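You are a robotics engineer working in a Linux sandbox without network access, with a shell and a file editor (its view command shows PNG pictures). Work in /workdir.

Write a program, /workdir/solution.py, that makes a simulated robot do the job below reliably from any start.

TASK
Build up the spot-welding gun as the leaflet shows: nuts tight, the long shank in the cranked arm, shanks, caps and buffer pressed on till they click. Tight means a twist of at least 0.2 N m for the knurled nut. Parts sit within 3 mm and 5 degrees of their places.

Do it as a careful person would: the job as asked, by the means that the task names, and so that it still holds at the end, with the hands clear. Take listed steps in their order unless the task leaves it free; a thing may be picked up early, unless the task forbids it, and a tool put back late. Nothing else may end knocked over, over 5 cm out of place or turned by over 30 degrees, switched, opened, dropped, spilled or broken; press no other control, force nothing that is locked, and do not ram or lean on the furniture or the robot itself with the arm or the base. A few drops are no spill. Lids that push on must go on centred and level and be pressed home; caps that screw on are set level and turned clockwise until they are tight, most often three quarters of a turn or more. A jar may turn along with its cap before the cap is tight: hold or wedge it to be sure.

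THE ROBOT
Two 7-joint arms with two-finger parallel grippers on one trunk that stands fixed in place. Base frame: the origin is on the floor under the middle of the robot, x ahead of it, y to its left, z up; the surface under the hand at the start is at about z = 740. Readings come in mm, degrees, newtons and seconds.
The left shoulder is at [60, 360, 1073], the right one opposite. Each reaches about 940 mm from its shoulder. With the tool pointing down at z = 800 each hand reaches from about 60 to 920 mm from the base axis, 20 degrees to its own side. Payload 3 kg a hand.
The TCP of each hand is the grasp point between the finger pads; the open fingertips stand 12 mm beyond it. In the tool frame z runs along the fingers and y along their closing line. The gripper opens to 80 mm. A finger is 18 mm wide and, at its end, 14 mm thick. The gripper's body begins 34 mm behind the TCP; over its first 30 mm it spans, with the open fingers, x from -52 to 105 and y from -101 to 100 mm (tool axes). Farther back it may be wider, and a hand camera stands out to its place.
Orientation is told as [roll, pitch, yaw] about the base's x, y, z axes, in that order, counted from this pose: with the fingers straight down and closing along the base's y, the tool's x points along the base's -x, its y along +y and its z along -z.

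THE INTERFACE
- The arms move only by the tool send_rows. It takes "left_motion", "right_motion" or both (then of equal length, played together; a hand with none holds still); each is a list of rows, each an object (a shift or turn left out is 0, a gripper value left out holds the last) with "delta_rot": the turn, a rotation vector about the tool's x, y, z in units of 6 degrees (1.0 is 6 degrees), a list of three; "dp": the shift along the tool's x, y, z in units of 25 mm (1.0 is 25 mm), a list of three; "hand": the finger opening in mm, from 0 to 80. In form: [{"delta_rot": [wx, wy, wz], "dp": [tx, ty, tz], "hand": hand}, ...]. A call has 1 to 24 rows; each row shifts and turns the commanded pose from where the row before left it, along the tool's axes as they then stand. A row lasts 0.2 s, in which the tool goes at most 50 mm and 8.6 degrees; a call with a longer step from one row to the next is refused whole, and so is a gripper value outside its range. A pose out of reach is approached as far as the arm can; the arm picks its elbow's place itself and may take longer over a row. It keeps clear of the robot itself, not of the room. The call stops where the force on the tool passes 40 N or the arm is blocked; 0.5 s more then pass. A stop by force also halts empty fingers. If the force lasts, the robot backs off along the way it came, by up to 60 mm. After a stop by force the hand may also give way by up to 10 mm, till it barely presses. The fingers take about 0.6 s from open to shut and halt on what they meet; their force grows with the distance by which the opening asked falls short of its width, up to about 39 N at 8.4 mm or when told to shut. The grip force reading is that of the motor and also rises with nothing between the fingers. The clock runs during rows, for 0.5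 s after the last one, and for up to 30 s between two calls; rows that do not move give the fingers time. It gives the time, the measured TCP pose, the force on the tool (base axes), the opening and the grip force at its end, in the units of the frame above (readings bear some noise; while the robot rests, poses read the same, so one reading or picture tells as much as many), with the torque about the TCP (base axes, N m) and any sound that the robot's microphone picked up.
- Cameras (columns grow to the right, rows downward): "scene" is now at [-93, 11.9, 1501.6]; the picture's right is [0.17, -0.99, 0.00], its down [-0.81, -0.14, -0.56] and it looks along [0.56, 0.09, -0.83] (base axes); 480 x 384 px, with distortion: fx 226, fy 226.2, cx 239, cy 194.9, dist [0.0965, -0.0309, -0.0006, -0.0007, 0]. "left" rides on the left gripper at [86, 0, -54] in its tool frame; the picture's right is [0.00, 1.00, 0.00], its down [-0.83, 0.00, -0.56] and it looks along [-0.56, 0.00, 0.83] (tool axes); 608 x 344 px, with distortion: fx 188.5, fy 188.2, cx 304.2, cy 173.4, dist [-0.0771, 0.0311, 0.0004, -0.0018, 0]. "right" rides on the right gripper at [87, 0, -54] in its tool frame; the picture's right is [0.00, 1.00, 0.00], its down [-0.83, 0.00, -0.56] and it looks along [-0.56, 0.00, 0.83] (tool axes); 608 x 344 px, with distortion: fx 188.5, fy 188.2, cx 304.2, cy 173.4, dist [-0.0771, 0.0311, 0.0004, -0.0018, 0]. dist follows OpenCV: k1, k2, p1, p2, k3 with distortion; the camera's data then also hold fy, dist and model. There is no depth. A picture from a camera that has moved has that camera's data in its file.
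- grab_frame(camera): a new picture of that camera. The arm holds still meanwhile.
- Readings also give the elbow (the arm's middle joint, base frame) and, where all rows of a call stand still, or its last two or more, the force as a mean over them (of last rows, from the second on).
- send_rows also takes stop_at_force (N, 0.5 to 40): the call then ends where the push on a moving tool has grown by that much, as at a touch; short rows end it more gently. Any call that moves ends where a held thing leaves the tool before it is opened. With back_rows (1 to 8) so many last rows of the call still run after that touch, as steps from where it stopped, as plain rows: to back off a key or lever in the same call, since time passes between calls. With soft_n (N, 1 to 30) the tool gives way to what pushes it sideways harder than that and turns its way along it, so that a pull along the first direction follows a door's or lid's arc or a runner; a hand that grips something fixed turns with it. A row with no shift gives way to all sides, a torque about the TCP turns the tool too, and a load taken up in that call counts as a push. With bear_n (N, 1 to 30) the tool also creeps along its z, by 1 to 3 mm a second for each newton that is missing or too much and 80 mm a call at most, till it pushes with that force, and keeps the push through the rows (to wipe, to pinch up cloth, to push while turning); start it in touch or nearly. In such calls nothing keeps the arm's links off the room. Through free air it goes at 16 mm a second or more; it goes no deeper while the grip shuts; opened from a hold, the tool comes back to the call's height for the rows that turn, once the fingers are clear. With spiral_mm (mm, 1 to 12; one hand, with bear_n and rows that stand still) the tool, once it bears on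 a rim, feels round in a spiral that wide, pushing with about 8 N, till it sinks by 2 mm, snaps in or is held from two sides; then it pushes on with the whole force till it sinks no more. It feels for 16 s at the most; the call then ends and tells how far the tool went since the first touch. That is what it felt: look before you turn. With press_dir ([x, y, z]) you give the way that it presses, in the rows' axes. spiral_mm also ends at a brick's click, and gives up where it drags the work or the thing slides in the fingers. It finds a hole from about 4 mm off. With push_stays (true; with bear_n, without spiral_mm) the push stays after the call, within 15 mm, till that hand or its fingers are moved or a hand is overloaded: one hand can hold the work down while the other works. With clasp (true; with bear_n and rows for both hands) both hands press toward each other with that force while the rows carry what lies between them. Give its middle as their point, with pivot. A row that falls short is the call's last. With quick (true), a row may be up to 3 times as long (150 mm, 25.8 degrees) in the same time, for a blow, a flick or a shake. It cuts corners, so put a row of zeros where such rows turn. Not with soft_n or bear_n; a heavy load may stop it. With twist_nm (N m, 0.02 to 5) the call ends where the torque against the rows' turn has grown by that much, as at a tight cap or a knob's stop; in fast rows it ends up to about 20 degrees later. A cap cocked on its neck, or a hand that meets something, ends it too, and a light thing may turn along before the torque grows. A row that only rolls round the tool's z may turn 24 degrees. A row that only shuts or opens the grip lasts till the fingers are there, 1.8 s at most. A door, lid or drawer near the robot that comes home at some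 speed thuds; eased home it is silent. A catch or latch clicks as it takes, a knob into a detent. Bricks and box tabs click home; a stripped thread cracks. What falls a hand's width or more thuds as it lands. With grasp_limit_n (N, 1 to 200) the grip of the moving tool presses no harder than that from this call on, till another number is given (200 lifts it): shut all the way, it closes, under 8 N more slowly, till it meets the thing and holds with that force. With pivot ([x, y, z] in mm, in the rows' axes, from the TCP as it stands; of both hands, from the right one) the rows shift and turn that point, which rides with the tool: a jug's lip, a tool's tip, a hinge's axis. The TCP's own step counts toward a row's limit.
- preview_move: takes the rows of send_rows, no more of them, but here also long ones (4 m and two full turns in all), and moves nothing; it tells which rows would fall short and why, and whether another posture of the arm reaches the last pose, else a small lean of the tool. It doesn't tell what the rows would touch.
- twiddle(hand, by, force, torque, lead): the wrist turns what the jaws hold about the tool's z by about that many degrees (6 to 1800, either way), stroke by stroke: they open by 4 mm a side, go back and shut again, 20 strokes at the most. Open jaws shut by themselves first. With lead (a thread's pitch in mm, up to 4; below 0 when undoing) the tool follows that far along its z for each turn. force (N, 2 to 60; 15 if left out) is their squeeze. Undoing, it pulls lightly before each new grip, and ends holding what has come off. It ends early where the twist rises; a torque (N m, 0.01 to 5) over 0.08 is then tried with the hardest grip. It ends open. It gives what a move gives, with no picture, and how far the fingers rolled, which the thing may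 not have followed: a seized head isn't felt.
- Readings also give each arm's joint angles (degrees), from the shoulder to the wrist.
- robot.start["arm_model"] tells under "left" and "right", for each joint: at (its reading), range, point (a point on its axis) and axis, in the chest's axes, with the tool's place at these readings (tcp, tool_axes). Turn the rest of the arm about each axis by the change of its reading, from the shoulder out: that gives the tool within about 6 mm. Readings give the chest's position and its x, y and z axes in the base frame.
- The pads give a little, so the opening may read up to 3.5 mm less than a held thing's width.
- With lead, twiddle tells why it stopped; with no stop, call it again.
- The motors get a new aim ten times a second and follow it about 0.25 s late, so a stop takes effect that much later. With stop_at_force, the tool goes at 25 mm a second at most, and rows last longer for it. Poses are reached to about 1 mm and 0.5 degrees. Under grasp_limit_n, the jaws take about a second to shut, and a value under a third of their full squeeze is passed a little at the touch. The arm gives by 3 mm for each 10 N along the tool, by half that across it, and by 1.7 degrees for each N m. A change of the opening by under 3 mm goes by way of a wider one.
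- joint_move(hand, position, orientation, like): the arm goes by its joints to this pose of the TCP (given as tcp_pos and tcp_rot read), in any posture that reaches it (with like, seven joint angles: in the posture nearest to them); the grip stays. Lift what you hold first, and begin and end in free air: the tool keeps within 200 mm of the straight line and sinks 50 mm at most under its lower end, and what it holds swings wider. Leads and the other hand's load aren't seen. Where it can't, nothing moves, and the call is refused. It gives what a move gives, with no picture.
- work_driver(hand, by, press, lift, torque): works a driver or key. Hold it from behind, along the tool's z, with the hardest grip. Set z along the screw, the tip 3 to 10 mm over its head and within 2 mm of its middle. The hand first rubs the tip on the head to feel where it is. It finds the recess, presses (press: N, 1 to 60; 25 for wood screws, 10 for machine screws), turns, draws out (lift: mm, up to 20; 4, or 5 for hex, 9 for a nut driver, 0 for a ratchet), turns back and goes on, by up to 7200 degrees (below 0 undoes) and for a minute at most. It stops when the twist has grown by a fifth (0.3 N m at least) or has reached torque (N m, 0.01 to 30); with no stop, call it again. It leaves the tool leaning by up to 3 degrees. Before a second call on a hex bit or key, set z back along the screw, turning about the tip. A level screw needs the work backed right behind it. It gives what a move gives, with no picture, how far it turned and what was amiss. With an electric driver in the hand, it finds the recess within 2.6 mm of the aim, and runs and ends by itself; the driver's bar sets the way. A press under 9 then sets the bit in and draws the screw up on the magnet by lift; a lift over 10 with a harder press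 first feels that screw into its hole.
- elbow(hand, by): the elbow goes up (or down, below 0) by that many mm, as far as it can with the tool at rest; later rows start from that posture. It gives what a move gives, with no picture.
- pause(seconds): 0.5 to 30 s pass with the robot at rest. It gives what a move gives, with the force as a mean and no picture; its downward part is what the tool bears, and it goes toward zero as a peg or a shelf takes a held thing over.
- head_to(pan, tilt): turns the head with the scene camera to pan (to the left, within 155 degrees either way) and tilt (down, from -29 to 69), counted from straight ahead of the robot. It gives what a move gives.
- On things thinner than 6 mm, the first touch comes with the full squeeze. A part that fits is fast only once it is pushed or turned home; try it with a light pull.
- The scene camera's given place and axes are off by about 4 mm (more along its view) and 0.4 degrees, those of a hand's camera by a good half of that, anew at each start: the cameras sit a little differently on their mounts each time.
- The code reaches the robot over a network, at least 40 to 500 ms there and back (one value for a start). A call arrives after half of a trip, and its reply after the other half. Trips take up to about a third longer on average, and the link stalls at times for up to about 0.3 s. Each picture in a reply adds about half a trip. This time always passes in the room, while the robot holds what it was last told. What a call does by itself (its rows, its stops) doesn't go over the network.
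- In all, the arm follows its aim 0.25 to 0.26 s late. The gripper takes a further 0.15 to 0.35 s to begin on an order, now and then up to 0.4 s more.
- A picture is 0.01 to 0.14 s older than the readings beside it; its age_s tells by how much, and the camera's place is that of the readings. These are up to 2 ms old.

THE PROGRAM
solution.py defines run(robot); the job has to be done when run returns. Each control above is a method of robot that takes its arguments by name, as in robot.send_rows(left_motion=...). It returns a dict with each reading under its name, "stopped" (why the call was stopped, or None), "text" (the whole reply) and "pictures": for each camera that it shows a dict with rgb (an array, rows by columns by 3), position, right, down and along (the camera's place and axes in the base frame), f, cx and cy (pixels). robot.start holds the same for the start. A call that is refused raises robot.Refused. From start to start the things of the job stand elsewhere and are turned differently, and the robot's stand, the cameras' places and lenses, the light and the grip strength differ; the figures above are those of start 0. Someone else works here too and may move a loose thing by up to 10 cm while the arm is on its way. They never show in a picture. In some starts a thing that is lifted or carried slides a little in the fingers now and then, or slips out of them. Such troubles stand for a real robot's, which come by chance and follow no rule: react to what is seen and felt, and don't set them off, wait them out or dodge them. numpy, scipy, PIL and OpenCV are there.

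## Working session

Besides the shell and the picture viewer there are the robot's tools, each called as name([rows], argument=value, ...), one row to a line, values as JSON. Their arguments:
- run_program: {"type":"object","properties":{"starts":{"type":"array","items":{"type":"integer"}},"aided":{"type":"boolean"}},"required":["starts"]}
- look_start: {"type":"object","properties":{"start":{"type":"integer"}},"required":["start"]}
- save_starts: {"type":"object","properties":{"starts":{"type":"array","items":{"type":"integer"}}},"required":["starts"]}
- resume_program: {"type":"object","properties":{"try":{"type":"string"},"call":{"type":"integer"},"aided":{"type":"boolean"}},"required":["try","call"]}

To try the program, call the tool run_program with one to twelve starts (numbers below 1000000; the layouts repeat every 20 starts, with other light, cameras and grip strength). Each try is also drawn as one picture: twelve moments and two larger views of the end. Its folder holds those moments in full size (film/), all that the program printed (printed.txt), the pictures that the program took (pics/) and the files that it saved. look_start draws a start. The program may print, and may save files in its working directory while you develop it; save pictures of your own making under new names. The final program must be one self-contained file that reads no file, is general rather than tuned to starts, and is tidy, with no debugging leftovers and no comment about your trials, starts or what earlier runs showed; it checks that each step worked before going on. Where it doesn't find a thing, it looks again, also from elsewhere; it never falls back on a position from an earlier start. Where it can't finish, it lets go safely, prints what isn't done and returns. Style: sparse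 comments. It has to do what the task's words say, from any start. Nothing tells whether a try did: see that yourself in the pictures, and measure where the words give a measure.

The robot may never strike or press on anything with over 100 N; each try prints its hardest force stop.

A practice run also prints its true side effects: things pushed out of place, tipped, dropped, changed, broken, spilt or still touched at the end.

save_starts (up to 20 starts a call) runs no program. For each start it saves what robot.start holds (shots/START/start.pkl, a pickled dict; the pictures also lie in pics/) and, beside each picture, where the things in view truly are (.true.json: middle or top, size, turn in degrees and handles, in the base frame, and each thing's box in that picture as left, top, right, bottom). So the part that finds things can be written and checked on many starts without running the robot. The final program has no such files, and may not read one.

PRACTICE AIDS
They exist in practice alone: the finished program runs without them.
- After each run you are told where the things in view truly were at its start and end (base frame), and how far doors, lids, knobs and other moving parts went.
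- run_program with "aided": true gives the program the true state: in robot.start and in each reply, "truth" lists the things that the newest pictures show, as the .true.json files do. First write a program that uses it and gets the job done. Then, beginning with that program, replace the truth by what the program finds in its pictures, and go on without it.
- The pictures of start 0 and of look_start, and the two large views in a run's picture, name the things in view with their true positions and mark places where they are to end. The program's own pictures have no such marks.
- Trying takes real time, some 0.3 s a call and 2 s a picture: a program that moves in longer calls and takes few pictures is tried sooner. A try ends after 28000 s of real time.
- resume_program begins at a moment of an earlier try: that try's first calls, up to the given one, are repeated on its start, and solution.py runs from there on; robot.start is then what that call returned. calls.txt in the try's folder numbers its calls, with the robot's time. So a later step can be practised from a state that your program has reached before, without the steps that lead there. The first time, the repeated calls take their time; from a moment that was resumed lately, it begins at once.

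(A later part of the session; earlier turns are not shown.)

```bash
cd /workdir; cat src/g_find.py src/h_parts.py src/k_steps.py
```

```text
# ---------------------------------------------------------------- finding things

HUES = {'red': (0, 13), 'copper': (37, 13), 'brass': (76, 13), 'green': (137, 22)}


def ramp(v, low, high):
    return np.clip((v - low) / (high - low), 0, 1)


def bench_colour(views):
    P = level_grid(300, 850, -450, 700, BENCH_LEVEL, 10).reshape(-1, 3)
    colours = np.vstack([v.sample(v.project(P[v.sees(P)])) for v in views if v.sees(P).any()])
    blueness = np.log(colours[:, 2] + 4) - np.log(colours[:, 0] + 4)
    return np.median(colours[blueness > np.percentile(blueness, 60)], 0)


def paint_maps(view, paints):
    """How well each pixel matches each paint, with the bench's blue as the white balance."""
    r, g, b = np.log((view.img + 4) / (view.balance + 4).astype(np.float32)).transpose(2, 0, 1)
    light, u, v = (r + g + b) / 3, r - g - 0.14, g - b - 0.135
    strength, hue = ramp(np.hypot(u, v), 0.12, 0.26), np.degrees(np.arctan2(v, u))
    blue = ramp(-(u + v) * 0.707, 0.05, 0.13) * (1 - ramp(np.abs(u - v), 0.12, 0.25))
    neutral = (1 - blue) * (1 - strength)
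    maps = {'bench': blue, 'steel': neutral, 'grey': neutral, 'black': neutral * ramp(-light, -0.1, 0.15),
            'white': neutral * ramp(light, 0.3, 0.6), 'silver': neutral * ramp(light, -0.1, 0.3)}
    if 'grey' in paints and view.expected is not None:
        shaded = ramp(cv2.dilate(light, np.ones((31, 31))) - light, 0.2, 0.45)
        maps['grey'] = neutral * np.where(view.expected == PAINTS.index('bench'), 1, shaded)
    for paint in set(paints) & set(HUES):
        maps[paint] = strength * np.exp(-0.5 * (wrap(hue - HUES[paint][0]) / HUES[paint][1]) ** 4)
    return np.dstack([maps[paint] for paint in paints]).astype(np.float32)


def probe_search(views, probes, poses):
    """The pose at which groups of points (paint, weight, points) fall best on their paints."""
    total = np.zeros(len(poses))
    for view in views:
        maps = paint_maps(view, [paint for paint, _, _ in probes])
        placed = inv(view.T) @ poses
        for k, (_, weight, P) in enumerate(probes):
            uv = view.pixels((P @ placed[:, :3, :3].transpose(0, 2, 1) + placed[:, None, :3, 3]).astype(np.float32))
            total += weight * np.where(view.holds(uv), view.sample(uv, maps[..., k].copy()), 0.3).mean(1)
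    return poses[total.argmax()]


def pose_grid(centre, reach, step, turns):
    offsets = level_grid(-reach[0], reach[0], -reach[1], reach[1], 0, step).reshape(-1, 3)
    poses = np.repeat([centre @ turn(Z, a) for a in turns], len(offsets), 0)
    poses[:, :3, 3] += np.tile(offsets, (len(turns), 1))
    return poses


def rim(x0, x1, y0, y1, z=0, spacing=25):
    return outline_mark([(x0, y0, z), (x1, y0, z), (x1, y1, z), (x0, y1, z)], spacing)[0]


def leaflet_points(u, t):
    return np.array([(a, 162 * b, 263 * b) for a in u for b in t])


GUN_PROBES = [('steel', 1, rim(-138, 160, -114, 79, 9)), ('bench', 1, rim(-156, 180, -133, 98)),
              ('copper', 0.4, np.array([(x, -100, 35) for x in range(-30, 75, 12)] + [(x, -54, 55) for x in (32, 55, 75)]))]
TRAY_PROBES = [('white', 1, rim(-88, 88, -87, 87, 8)), ('white', -1, rim(-104, 104, -103, 103, 4)),
               ('copper', 0.3, np.array([(x, y, 16) for x in CRADLES for y in (-65, -57)]))]
LEAFLET_PROBES = [('white', 1, np.vstack([leaflet_points(range(-200, 201, 25), [0.02]),
                                          leaflet_points((-205, 205), np.arange(0.05, 1, 0.1))])),
                  ('white', -1, np.vstack([leaflet_points(range(-200, 201, 25), [-0.04]),
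                                           leaflet_points((-224, 224), np.arange(0.05, 1, 0.1))]))]


def coarse_pose(views, probes, guess, reach, turns):
    T = probe_search(views, probes, pose_grid(guess, reach, 12, range(-turns, turns + 1, 6)))
    return probe_search(views, probes, pose_grid(T, (12, 12), 3, np.arange(-6, 6.1, 1.5)))


def find_fixtures(views):
    gun = coarse_pose(views, GUN_PROBES, at(620, 100, BENCH_LEVEL, -90), (300, 300), 24)
    tray = coarse_pose(views, TRAY_PROBES, gun @ shift(330, 0, 0), (200, 180), 30)
    leaflet = coarse_pose(views, LEAFLET_PROBES, gun @ shift(-40, 160, 0), (90, 200), 24)
    return gun, tray, leaflet


def calibrate(views, gun, tray, reaches=(8, 6, 4, 3, 2)):
    """Fits the camera's seat on the hand together with the poses of gun and tray."""
    def poses(x):
        return twist(x[:6]), gun @ at(*x[6:10]), tray @ at(x[10], x[11], x[8], x[12])

    def scene(x):
        mount, gun, tray = poses(x)
        return [(v, v.given @ mount, shape, T) for v in views for shape, T in ((GUN, gun), (TRAY, tray))]

    mount, gun, tray = poses(align(scene, (2, 2, 3, 0.2, 0.2, 0.2, 9, 9, 0.3, 3, 9, 9, 3), reaches))
    for view in views:
        view.T = view.given @ mount
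    return mount, gun, tray


def closer_pose(views, probes, T):
    return probe_search(views, probes, pose_grid(T, (28, 28), 4, range(-6, 7, 2)))


def best_of_neighbours(views, shape, T):
    """Guards against a fit that has caught on edges which run beside the right ones."""
    poses = [fit(views, shape, T @ shift(x, y, 0), (3, 3, 0, 0, 0, 1), (3, 2, 1.5)) for x in (-5, 0, 5) for y in (-5, 0, 5)]
    return max(poses, key=lambda T: edge_score(views, shape, T)[0])


# The paints in front of which each paint does not show.
HIDDEN_BY = {'copper': ['copper'], 'brass': ['brass'], 'red': ['red'], 'green': ['green'], 'black': ['black', 'grey'],
             'grey': ['grey', 'black', 'silver', 'steel'], 'silver': ['grey', 'silver', 'steel', 'white']}
BORES = {'sleeve': 6, 'washer': 6, 'large bush': 6, 'small bush': 4.2, 'nut': 4.2}
CELL = 4


def paints_of(shape):
    return sorted({s.paint for s in shape.solids} & set(HIDDEN_BY))


def evidence(view, paints):
    """For each paint and pixel: whether it shows, and whether it could be told from the known things there."""
    telling = [~np.isin(view.expected, [PAINTS.index(p) for p in HIDDEN_BY[paint] + [None]]) for paint in paints]
    telling = np.dstack([cv2.erode(t.astype(np.float32), np.ones((5, 5))) for t in telling])
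    return paint_maps(view, paints), telling


def bench_outline(views):
    """The bench top, as a solid over all the ground that the pictures show in its colour."""
    P = level_grid(100, 1200, -800, 1000, BENCH_LEVEL, 8)
    votes = np.zeros(P.shape[:2], np.float32)
    for view in views:
        ok = view.sees(P.reshape(-1, 3)).reshape(votes.shape) & (norm(P - view.eye) < 600)
        votes[ok] += view.sample(view.project(P[ok]), paint_maps(view, ['bench'])[..., 0]) - 0.5
    solid = cv2.morphologyEx((votes > 0.2).astype(np.uint8), cv2.MORPH_OPEN, np.ones((4, 4)))
    _, labels, stats, _ = cv2.connectedComponentsWithStats(solid)
    return Solid(prism(P[np.isin(labels, np.flatnonzero(stats[1:, 4] > 400) + 1)][:, :2], 0, 2000), edges=False)


class Volume:
    """Cells of the space over the bench, each with the pictures' agreement that a paint is there."""

    def __init__(self, views, paints, outline, centre, reach, height):
        low = np.maximum(centre - reach, outline.points.min(0))
        high = np.minimum(centre + reach, outline.points.max(0))
        ground = level_grid(low[0], high[0], low[1], high[1], BENCH_LEVEL + CELL / 2, CELL)
        self.size = (*ground.shape[:2], height // CELL)
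        ground = ground.reshape(-1, 3).astype(np.float32)
        self.P = (ground[:, None] + CELL * np.outer(range(self.size[2]), Z).astype(np.float32)).reshape(-1, 3)
        over_bench = np.concatenate([outline.distance(rows) < 0 for rows in np.array_split(ground, 20)])
        doubt, weight = np.zeros((2, len(paints), len(self.P)), np.float32)
        for view in views:
            shows, telling = (maps.transpose(2, 0, 1).copy() for maps in evidence(view, paints))
            for columns in np.array_split(np.flatnonzero(over_bench & (norm(ground - view.eye) < 420)), 12):
                index = (columns[:, None] * self.size[2] + np.arange(self.size[2])).ravel()
                uv, distance = view.project(self.P[index]), norm(self.P[index] - view.eye)
                ok = view.holds(uv) & (distance < np.minimum(view.sample(uv, view.depth) + 2, 400))
                index, uv, nearness = index[ok], uv[ok], (200 / distance[ok]) ** 2
                for k in range(len(paints)):
                    w = view.sample(uv, telling[k]) * nearness
                    doubt[k, index] += w * (1 - view.sample(uv, shows[k]))
                    weight[k, index] += w
        self.cells = {paint: np.exp(-3 * d / (w + 1e-3)) * w / (w + 0.1) for paint, d, w in zip(paints, doubt, weight)}

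    def remove(self, part):
        ground = self.P[::self.size[2]] * (1, 1, 0)
        near = np.flatnonzero(norm((ground - part.centre)[:, :2]) < part.shape.radius + 8)
        distance = np.min([part.shape.distance(apply(inv(part.pose), ground[near] + z * Z)) for z in (part.floor + 4, part.centre[2])], 0)
        for cells in self.cells.values():
            cells.reshape(len(ground), -1)[near[distance < 7]] = 0

    def matches(self, name, rotation):
        """The scores and places at which the part, so turned, fills cells of its paints and has none around it."""
        groups = template(name, rotation)
        paint, inside, _ = groups[0]
        anchor = inside[norm(inside - inside.mean(0)).argmin()]
        strides = np.array([self.size[1] * self.size[2], self.size[2], 1])
        index = np.flatnonzero(self.cells[paint] > 0.4)
        level = index % self.size[2] - anchor[2]
        ok = (level >= 0) & (level + max(g[1][:, 2].max() for g in groups) < self.size[2])
        index, score = index[ok], -0.01 * level[ok]
        for paint, inside, around in groups:
            for probes, weight in ((inside, 1), (around, -1)):
                offsets = (probes - anchor) @ strides
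                score += weight / len(groups) / len(probes) * sum(self.cells[paint].take(index + k, mode='clip') for k in offsets)
        return score, self.P[index] - CELL * (anchor + Z / 2)


def standing(name, rotation):
    """The part's pose, so turned, with its middle over the origin and its lowest point at zero."""
    shape, T = SHAPES[name], turn(Z, rotation[1]) @ turn(X, rotation[0])
    return shift(*-apply(T, shape.centre)[:2], -apply(T, shape.points)[:, 2].min()) @ T


@functools.cache
def template(name, rotation):
    shape, T = SHAPES[name], standing(name, rotation)
    corners = apply(T, shape.points) / CELL
    low, high = np.floor(corners.min(0) - (2, 2, 0)).astype(int), np.ceil(corners.max(0) + (3, 3, 0)).astype(int)
    cells = np.indices(high - low).reshape(3, -1).T + low
    P = apply(inv(T), (cells + Z / 2) * CELL)
    distances = np.array([s.distance(P) for s in shape.solids])
    groups = []
    for paint in paints_of(shape):
        own = distances[[s.paint == paint for s in shape.solids]].min(0)
        inside = cells[(own < 0.5) & (norm(P[:, :2]) >= BORES.get(name, 0))]
        around = cells[(own < 8) & (distances.min(0) > 3.5) & (cells[:, 2] >= inside[:, 2].min()) & (cells[:, 2] <= inside[:, 2].max())]
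        groups.append((paint, *(np.random.default_rng(0).permutation(c)[:70] for c in (inside, around))))
    return groups


def rotations(name):
    if name not in ROUND:
        return [(0, yaw) for yaw in range(0, 180 if name in TWO_WAY else 360, 5)]
    return [(tilt, yaw) for tilt in RESTS.get(name, (0,)) for yaw in (range(0, 360, 20) if tilt % 180 else (0,))]


def candidates(volume, name, count):
    """The likeliest poses of a part: for each of a few places, the best of each way to lie there."""
    found = []
    for rotation in rotations(name):
        score, places = volume.matches(name, rotation)
        for _ in range(count):
            if len(score) and score.max() > 0.15:
                k = score.argmax()
                found.append((score[k], rotation, places[k]))
                score[norm((places - places[k])[:, :2]) < 18] = 0
    found.sort(key=lambda f: -f[0])
    for _ in range(count):
        here = [f for f in found if norm((f[2] - found[0][2])[:2]) < 18]
        found = found and [f for f in found if norm((f[2] - found[0][2])[:2]) >= 18]
        taken = []
        for score, (tilt, yaw), place in here:
            alike = [y for t, y in taken if t == tilt]
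            if score > here[0][0] - 0.3 and len(alike) < 2 and all(abs(wrap(y - yaw)) > 70 for y in alike):
                taken.append((tilt, yaw))
                yield shift(place) @ standing(name, (tilt, yaw))


def rested(shape, T, things):
    """The pose brought onto each surface under the part that is near enough to bear it."""
    floor, under = apply(T, shape.points)[:, 2].min(), apply(T, shape.centre)
    levels = set()
    for other, pose in things:
        for solid in other.solids:
            top = apply(pose, solid.points)[:, 2].max()
            if abs(top - floor) < 10 and solid.distance(apply(inv(pose), [(*under[:2], top - 0.5)]))[0] < 0:
                levels.add(round(top, 1))
    levels = levels or [BENCH_LEVEL if floor < BENCH_LEVEL + 10 else floor]
    return [shift(0, 0, level - floor) @ T for level in levels]


def nearest_views(views, point, count):
    seeing = [v for v in views if v.sees((point + 10 * unit(v.eye - point))[None], border=8)[0]]
    return sorted(seeing, key=lambda v: norm(v.eye - point))[:count]


def paint_score(views, shape, T):
    """The share of the part's outline with its paint on the inside, less that with the paint outside too."""
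    paints, total, count = paints_of(shape), 6.0, 12.0
    for view in views:
        uv = [view.project(apply(T, s.points)) for s in shape.solids]
        low = np.clip(np.vstack(uv).min(0).astype(int) - 8, 0, view.size)
        high = np.clip(np.vstack(uv).max(0).astype(int) + 9, 0, view.size)
        if (high - low).min() < 8:
            continue
        window = view.window(low, high)
        shows, telling = evidence(window, paints)
        in_sight = window.depth > norm(apply(T, shape.centre) - view.eye) - shape.radius / 3
        masks = np.zeros((len(uv), *in_sight.shape), np.uint8)
        for mask, points in zip(masks, uv):
            cv2.fillConvexPoly(mask, cv2.convexHull(((points - low) * 8).astype(np.int32)), 1, shift=3)
        whole = cv2.dilate(masks.max(0), np.ones((3, 3)))
        for k, paint in enumerate(paints):
            own = masks[[s.paint == paint for s in shape.solids]].max(0)
            inside = cv2.erode(own, np.ones((3, 3))) * telling[..., k] * in_sight
            outside = cv2.dilate(own, np.ones((11, 11))) * (1 - whole) * telling[..., k] * in_sight
            total += (inside * shows[..., k]).sum()
            count += inside.sum() + (outside * shows[..., k]).sum()
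    return total / count


def match(views, shape, T):
    return np.sqrt(edge_score(views, shape, T)[0]) * paint_score(views, shape, T)


def refined(views, name, T, doubt):
    """The pose that fits the pictures best near T, and how well it fits."""
    shape = SHAPES[name]
    upright = name in ROUND and abs(T[2, 2]) > 0.95
    spread = (doubt, doubt, 0.3, 0, 0, 0 if upright else doubt * 90 / shape.radius)
    T = fit(views, shape, T, spread, (5, 3, 2, 1.5) if doubt > 2 else (2.5, 1.5, 1.5))
    return T, match(views, shape, T)


def height_seen(views, shape, seat, top):
    """How well the pictures show the part on the axis of its seat, at most so far up, and its pose there."""
    options = []
    for height in np.arange(0, top + 4, 4):
        pose = fit(views, shape, seat @ shift(0, 0, height), (0.3, 0.3, 2, 0, 0, 0), (3, 2, 1.5), about=seat)
        options.append((match(views, shape, pose) + 0.05 * (height == 0), pose))
    return max(options, key=lambda o: o[0])


def sightings(volume, views, bench, name, count):
    found, things, step = [], bench.things(), bench.step
    if step and step.name == name:
        near = nearest_views(views, apply(bench.seat(step), SHAPES[name].centre), 4)
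        quality, pose = height_seen(near, SHAPES[name], bench.seat(step), step.gates[0])
        found.append((quality + 0.05, Part(name, pose)))
    for T in [T for guess in candidates(volume, name, count) for T in rested(SHAPES[name], guess, things)]:
        near = nearest_views(views, apply(T, SHAPES[name].centre), 4)
        if near:
            part = Part(name, T)
            part.pose, quality = refined(near, name, T, 3)
            found.append((quality + 0.05 * (T[2, 2] > 0.99), part))
    return found


def identify(bench, views, names, centre, reach, height=48, sure=0):
    """Looks for the named parts among what the bench's known things do not explain; the surest go first."""
    for view in views:
        view.expect(bench.things())
    paints = sorted({paint for name in names for paint in paints_of(SHAPES[name])})
    volume = Volume(views, paints, bench.outline, centre, reach, height)
    names, parts = list(names), []
    for needed, large in ((0.5, True), (0.7, False), (0.6, False), (0.52, False), (0.42, True), (0.45, False)):
        found = [f for name in set(names) if (name not in ROUND) == large and needed >= sure
                 for f in sightings(volume, views, bench, name, 1 if large else names.count(name) + 2)]
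        for quality, part in sorted(found, key=lambda f: -f[0]):
            if quality > needed and part.name in names and not any(part.overlaps(other) for other in parts):
                part.pose = refined(nearest_views(views, part.centre, 7), part.name, part.pose, 3)[0]
                parts.append(part)
                names.remove(part.name)
                volume.remove(part)
    return parts


# ---------------------------------------------------------------- the leaflet's steps

# The part, what it sits on, its pose there, the heights over that seat at which it has to find a hole or a stud,
# and how it is made fast.
Step = collections.namedtuple('Step', 'name host seat gates fixing', defaults=[None])
FIXED_SOCKET = shift(-168.2, -3.3, 10) @ turn(X, -90)
MOVING_SOCKET = shift(-174.2, 39.3, 10) @ turn(X, 90)
STEPS = [
    Step('straight arm', 'gun', at(-6, -100, 35), (46, 31)),
    Step('clamp plate', 'gun', at(-6, -100, 55), (26, 11)),
    Step('nut', 'gun', at(-6, -100, 65), (16,), 'screw'),
    Step('buffer', 'gun', at(*PEG, 34.5), (13,), 'click'),
    Step('washer', 'gun', at(0, 0, 30), (56, 41)),
    Step('sleeve', 'gun', at(64, 0, 30), (56, 41)),
    Step('cranked arm', 'gun', at(0, 0, 35), (51, 36)),
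    Step('large bush', 'gun', at(0, 0, 35), (51, 36, 20)),
    Step('small bush', 'cranked arm', at(*LINK, 10), (10,)),
    Step('pin', 'cranked arm', at(*LINK, -4), (28, 13.3)),
    Step('side plate', 'gun', at(32, 0, 60), (26, 11)),
    Step('nut', 'gun', at(0, 0, 70), (16,), 'screw'),
    Step('nut', 'gun', at(64, 0, 70), (16,), 'screw'),
    Step('shunt', 'cranked arm', at(38, -54, 20), (20,)),
    Step('nut', 'gun', at(38, -54, 59.2), (16,), 'screw'),
    Step('nut', 'cranked arm', at(*CRANK_STUD, 24.2), (16,), 'screw'),
    Step('short shank', 'straight arm', FIXED_SOCKET, (15.3,), 'click'),
    Step('long shank', 'cranked arm', MOVING_SOCKET, (15.3,), 'click'),
    Step('cap', 'straight arm', FIXED_SOCKET @ shift(0, 0, 29.9), (7.5,), 'click'),
    Step('cap', 'cranked arm', MOVING_SOCKET @ shift(0, 0, 43.9), (7.5,), 'click'),
]
KIT = [step.name for step in STEPS]


def choose(bench, arms, parts, target):
    """What to do next to bring one of the parts to the target: ('fit' or 'relay', grip), ('drag', part, ...) or None."""
    best = np.inf, None
    options = {part: grips(bench, arms, part) for part in parts}
    for part in sorted(parts, key=lambda p: -p.pose[2, 2] * 500 + norm(p.centre - target[:3, 3])):
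        cost, grip = plan_direct(bench, part, options[part], target, best[0] - 0.5)
        best = least(best, (cost, ('fit', grip)))
    for part in parts:
        if best[0] > 5:
            options[part] = with_eased(bench, part, options[part])
            cost, grip = plan_direct(bench, part, options[part], target, best[0])
            best = least(best, (cost, ('fit', grip)))
        if best[0] > 9:
            cost, grip = plan_relay(bench, arms, part, options[part], target)
            best = least(best, (cost + 4, ('relay', grip)))
        if best[0] > 9 and (part.lying or part.name not in ROUND) and grip_cost(bench, arms, part) > 6:
            cost, *drag = plan_drag(bench, arms, part, target)
            best = least(best, (cost + 6 + 9 * part.lying, ('drag', part, *drag)))
    return best
```

```bash
cd /workdir; cat src/m_job.py src/n_hands.py
```

```text
# ---------------------------------------------------------------- getting about and keeping track

# Points of the gun frame to look at: x, y, z, the camera's distance and its swing round the point.
CALIBRATION_LOOKS = {
    'left': [(-20, -40, 35, 250, 0), (-20, -60, 35, 165, 60), (20, -20, 35, 190, -65), (-60, 0, 35, 175, 170)],
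    'right': [(120, -40, 35, 250, 0), (60, -70, 35, 170, -55), (180, 0, 35, 200, 70), (300, 0, 35, 170, -170)],
}
SURVEY_LOOKS = {
    'left': [(-230, 90, 0, 230, 0), (-450, 80, 0, 240, 0), (-470, -150, 0, 240, 0), (-250, -150, 0, 230, 0), (-40, -210, 0, 230, 0)],
    'right': [(240, 150, 0, 220, 0), (450, 130, 0, 230, 0), (480, -80, 0, 230, 0), (330, -60, 0, 190, 0), (430, -270, 0, 230, 0),
              (260, -230, 0, 220, 0), (100, -190, 0, 220, 0)],
}


class Unfinished(Exception):
    pass


class Station:
    """The two arms, and what they have seen of the bench."""

    def __init__(self, robot):
        self.robot, self.sounds = robot, []
        self.arms = [Arm(robot, name, self.sounds) for name in ('left', 'right')]
        self.bench = None

    def park(self, arm):
        goal = tool_pose((310, 540 * arm.side, 1040), -10 * arm.side)
        if not arm.parked:
            arm.parked = self.go(arm, goal) if self.bench else arm.send(eased(arm.arc(arm.aim, goal), 42))

    def travel(self, arm, goal, gap=None):
        """Takes the arm to the goal, with the other out of the way. Without a gap the fingers stay as they are."""
        self.park(self.arms[arm is self.arms[0]])
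        arm.parked = False
        return self.go(arm, goal, gap)

    def go(self, arm, goal, gap=None):
        for failed in (False, True):
            rise, onward = route(self.bench, arm, goal, max(arm.gap, gap or 0))
            if not arm.send(rise):
                break
            if failed or abs(arm.joints[2]) > 70 or abs(arm.joints[4]) > 100:
                self.unwind(arm)
                onward = sum(route(self.bench, arm, goal, max(arm.gap, gap or 0)), [])
            if not arm.lost_load and arm.send(onward, gap):
                return apart(arm.aim, goal) < 3 or arm.line(goal)
            if arm.lost_load:
                return False
        arm.mishaps.append(goal)
        return False

    def unwind(self, arm):
        """Takes the arm high up and, by its joints, into its usual posture."""
        arm.line(at_height(arm.aim, 1120))
        if arm.pose[2, 3] > 1060 and not arm.lost_load:
            with contextlib.suppress(self.robot.Refused):
                arm.call('joint_move', position=[340, 540 * arm.side, 1120], orientation=[0, 0, -10 * arm.side],
                         like=[-33 * arm.side, -35, 0, 145, 0, 70, -43 * arm.side])

    def look_at(self, arm, point, distance, swing=0):
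        pose = vantage(self.bench, arm, point, distance, swing)[1]
        return [arm.look()] if pose is not None and self.travel(arm, pose, 80) else []

    def tour(self, arm, looks, extra_swing=0):
        return [view for *point, distance, swing in looks
                for view in self.look_at(arm, apply(self.bench.gun, point), distance, swing + extra_swing)]

    def look_round(self, point, distance, swings):
        def cost(arm):
            return vantage(self.bench, arm, point, distance)[0] + arm.parked / 2 + norm(point - arm.shoulder) / 300

        for arm in sorted(self.arms, key=cost):
            views = [view for swing in swings for view in self.look_at(arm, point, distance, swing)]
            if views:
                break
        return views

    def survey(self):
        for arm in self.arms:
            self.park(arm)
        scene = View(self.robot.grab_frame(camera='scene')['pictures']['scene'])
        scene.balance = bench_colour([scene])
        self.bench = Bench(*find_fixtures([scene]))
        bench, views = self.bench, []
        for arm in self.arms[::-1]:
            own = self.tour(arm, CALIBRATION_LOOKS[arm.name] + SURVEY_LOOKS[arm.name])
            arm.balance = bench_colour(own)
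            for view in own:
                view.balance = arm.balance
            if not views:
                bench.gun, bench.tray = closer_pose(own, GUN_PROBES, bench.gun), closer_pose(own, TRAY_PROBES, bench.tray)
            _, gun, tray = calibrate(own, bench.gun, bench.tray)
            arm.mount, gun, tray = calibrate(own, best_of_neighbours(own[:4], GUN, gun), tray, (4, 3, 2, 1.5, 1.5))
            if views:
                arm.rebase(bench.gun[:3, 3] - gun[:3, 3], own)
            else:
                bench.gun, bench.tray = gun, tray
            views += own
        bench.leaflet = fit(views, LEAFLET, closer_pose(views, LEAFLET_PROBES, bench.leaflet), (9, 9, 0, 0, 0, 3), (8, 5, 3, 2),
                            [(GUN, bench.gun)])
        bench.outline = bench_outline(views)
        bench.parts = identify(bench, views, KIT, bench.gun[:3, 3], 800)

    def missing(self):
        return list((collections.Counter(KIT) - collections.Counter(p.name for p in self.bench.parts)).elements())

    def review(self, views, centre, reach, sure):
        """Forgets the loose parts that are no longer where they were, and looks for all that are missing."""
        bench = self.bench
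        loose, bench.parts = bench.loose(), [p for p in bench.parts if p.step]
        for view in views:
            view.expect(bench.things())
        for part in loose:
            near = [v for v in nearest_views(views, part.centre, 3) if norm(v.eye - part.centre) < 280]
            if len(near) < 2 or refined(near, part.name, part.pose, 3)[1] > 0.3:
                bench.parts.append(part)
        if self.missing():
            for part in identify(bench, views, self.missing(), centre, reach, 112, sure):
                part.just_found = part.strayed = True
                bench.parts.append(part)

    def search(self, name, point):
        """Looks for a missing part round the point, then ever wider."""
        count = self.missing().count(name)
        views = self.look_round(point, 170, (0, 75, -75))
        self.review(views, point, 130, 0.5)
        if self.missing().count(name) == count:
            for angle in range(0, 360, 72):
                views += self.look_round(point + 110 * across(angle), 190, (angle / 2 - 72,))
            self.review(views, point, 240, 0.5)
        for swing in (0, 70):
            if self.missing().count(name) == count:
                for arm in self.arms:
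                    views += self.tour(arm, SURVEY_LOOKS[arm.name] + CALIBRATION_LOOKS[arm.name][1:], swing)
                self.review(views, self.bench.gun[:3, 3], 800, 0)

    def find_again(self, part):
        self.bench.parts.remove(part)
        self.search(part.name, np.r_[part.centre[:2], min(part.centre[2], BENCH_LEVEL + 35)])

    def glance(self, arm, without=None):
        return arm.look().expect(self.bench.things(without))

    def register(self, view, name):
        """Measures how the fitted part of that name, which may turn a little on its studs, lies now."""
        if name != 'gun':
            host = self.bench.fitted(name)
            view.expect(self.bench.things(host))
            self.bench.move_host(host, fit([view], host.shape, host.pose, (0.5, 0.5, 0, 0, 0, 2), (7, 5, 3, 2, 1.5), about=host.pose))


# ---------------------------------------------------------------- taking, sliding and setting down

HOVER = 45


def gone_by(part, pose):
    return norm(apply(pose, part.shape.points) - apply(part.pose, part.shape.points)).max()


def approach(station, arm, part, tool, gap):
    """Goes over a loose part and looks at it. Gives the tool's pose as corrected by the look, or None."""
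    if not station.travel(arm, shift(0, 0, HOVER) @ tool, gap):
        arm.mishaps.append(tool)
        return None
    pose, quality = refined([station.glance(arm, part)], part.name, part.pose, 3)
    trusted, part.just_found = part.just_found, False
    if quality > 0.4 and gone_by(part, pose) < 6:
        pose = between(part.pose, pose, 0.35 if gone_by(part, pose) < 2.2 else 1)
        tool, part.pose = pose @ inv(part.pose) @ tool, pose
    elif not trusted:
        return station.find_again(part)
    return tool


def come_down(arm, tool, height=18):
    """Lowers the hand to the pose, true to the readings over the last stretch, and tells whether nothing was in the way."""
    over = shift(0, 0, height) @ tool
    if arm.feel(over[:3, 3] - arm.aim[:3, 3], 6, 5) > 3:
        return False
    arm.settle(over, 0.7)
    return arm.feel(tool[:3, 3] - arm.pose[:3, 3], 5) < 3


def take(station, grip):
    arm, part = grip.arm, grip.part
    tool = approach(station, arm, part, grip.tool, grip.opening)
    if tool is None:
        return False
    if come_down(arm, tool):
        arm.grip(0)
        if -4.5 < arm.gap - grip.width < 3.5:
            view = station.glance(arm, part)
            off = inv(view.tool) @ tool
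            pose = view.tool @ shift(off[0, 3], 0, off[2, 3]) @ turn(Y, rotvec(off)[1]) @ grip.held
            spread = (0.3, 1, 1.5, 0, 0, 0) if part.name in ROUND else (1.5, 1.5, 0.3, 0, 0, 3)
            seen = fit([view], part.shape, pose, spread, (4, 2.5, 1.5, 1.5), about=pose @ shift(part.shape.centre))
            grip.quality = match([view], part.shape, seen)
            part.pose = seen if grip.quality > 0.25 else pose
            grip.held, arm.load = inv(view.tool) @ part.pose, grip
            return True
        arm.grip(grip.opening)
    arm.mishaps.append(tool)
    arm.nudge(HOVER * Z)
    station.find_again(part)
    return False


def let_go(arm, room=7):
    grip, arm.load = arm.load, None
    grip.part.pose = arm.pose @ grip.held
    arm.grip(grip.width + room)
    arm.nudge(35 * Z)


def still_held(station, arm):
    """If the part has slipped out of the fingers, looks for it below."""
    if not arm.lost_load:
        return True
    part, arm.load = arm.load.part, None
    part.pose = arm.pose @ shift(-part.shape.centre)
    station.find_again(part)
    return False


def check_hold(station, view, grip):
    """Measures how the part sits in the fingers now, and tells whether that is sure."""
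    part = grip.part
    view.expect(station.bench.things(part))
    part.pose = view.tool @ grip.held
    pinch = at(*apply(view.tool, (0, 0, 7)), heading(view.tool[:3, 1]) - 90)
    wobble = 0 if part.name in ROUND else 5 if part.name == 'shunt' else 1.5

    def tried(slide, tip):
        return shift(0, 0, -slide) @ pinch @ turn(Y, tip) @ inv(pinch) @ part.pose

    def fitted(slide, tip):
        pose = fit([view], part.shape, tried(slide, tip), (0.5, 0.5, 2.5, wobble, 4, wobble), (5, 3, 2, 1.5), about=pinch)
        return match([view], part.shape, pose) - slide / 300 - min(abs(tip), 20) / 400, pose

    quality, pose = fitted(0, 0)
    if quality < 0.8 * grip.quality:
        guesses = sorted(itertools.product((0, 3, 6, 10), range(-56, 57, 4)), key=lambda g: -paint_score([view], part.shape, tried(*g)))
        quality, pose = max([(quality, pose)] + [fitted(*g) for g in guesses[:8] + [(3, 0), (6, 0)]], key=lambda o: o[0])
    if quality < 0.45 * grip.quality:
        return False
    if part.name not in ROUND or gone_by(part, pose) > 1.5:
        part.pose, grip.held = pose, inv(view.tool) @ pose
    return True


def set_down(station, arm, target):
    """Puts the held part on a free spot, the right way up if it can, and looks how it came to lie."""
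    grip, bench = arm.load, station.bench
    part = grip.part
    cost, pose, rest = best_set_down(bench, station.arms, grip, grip.held, target,
                                     lambda: min(onward_cost(bench, station.arms, part, target), 40))
    if pose is None:
        pose = rest = anywhere(bench, station.arms, grip)
    arrived = station.travel(arm, shift(0, 0, 22) @ pose @ inv(grip.held))
    if still_held(station, arm):
        arm.feel(-25 * Z if arrived else (BENCH_LEVEL - arm.pose[2, 3]) * Z, 3, 2)
        let_go(arm, 12)
        station.find_again(part)


def drag(station, part, arm, tool, move):
    tool = approach(station, arm, part, tool, 2)
    if tool is not None:
        if come_down(arm, shift(0, 0, 8) @ tool, 10) and abs(arm.feel(-14 * Z, 4) - 6) < 4.5:
            arm.nudge(move[:3, 3], step=8, bear_n=6, press_dir=(-arm.aim[2, :3]).tolist())
            part.pose = move @ part.pose
        else:
            arm.mishaps.append(tool)
        arm.nudge(HOVER * Z)
        station.find_again(part)
```

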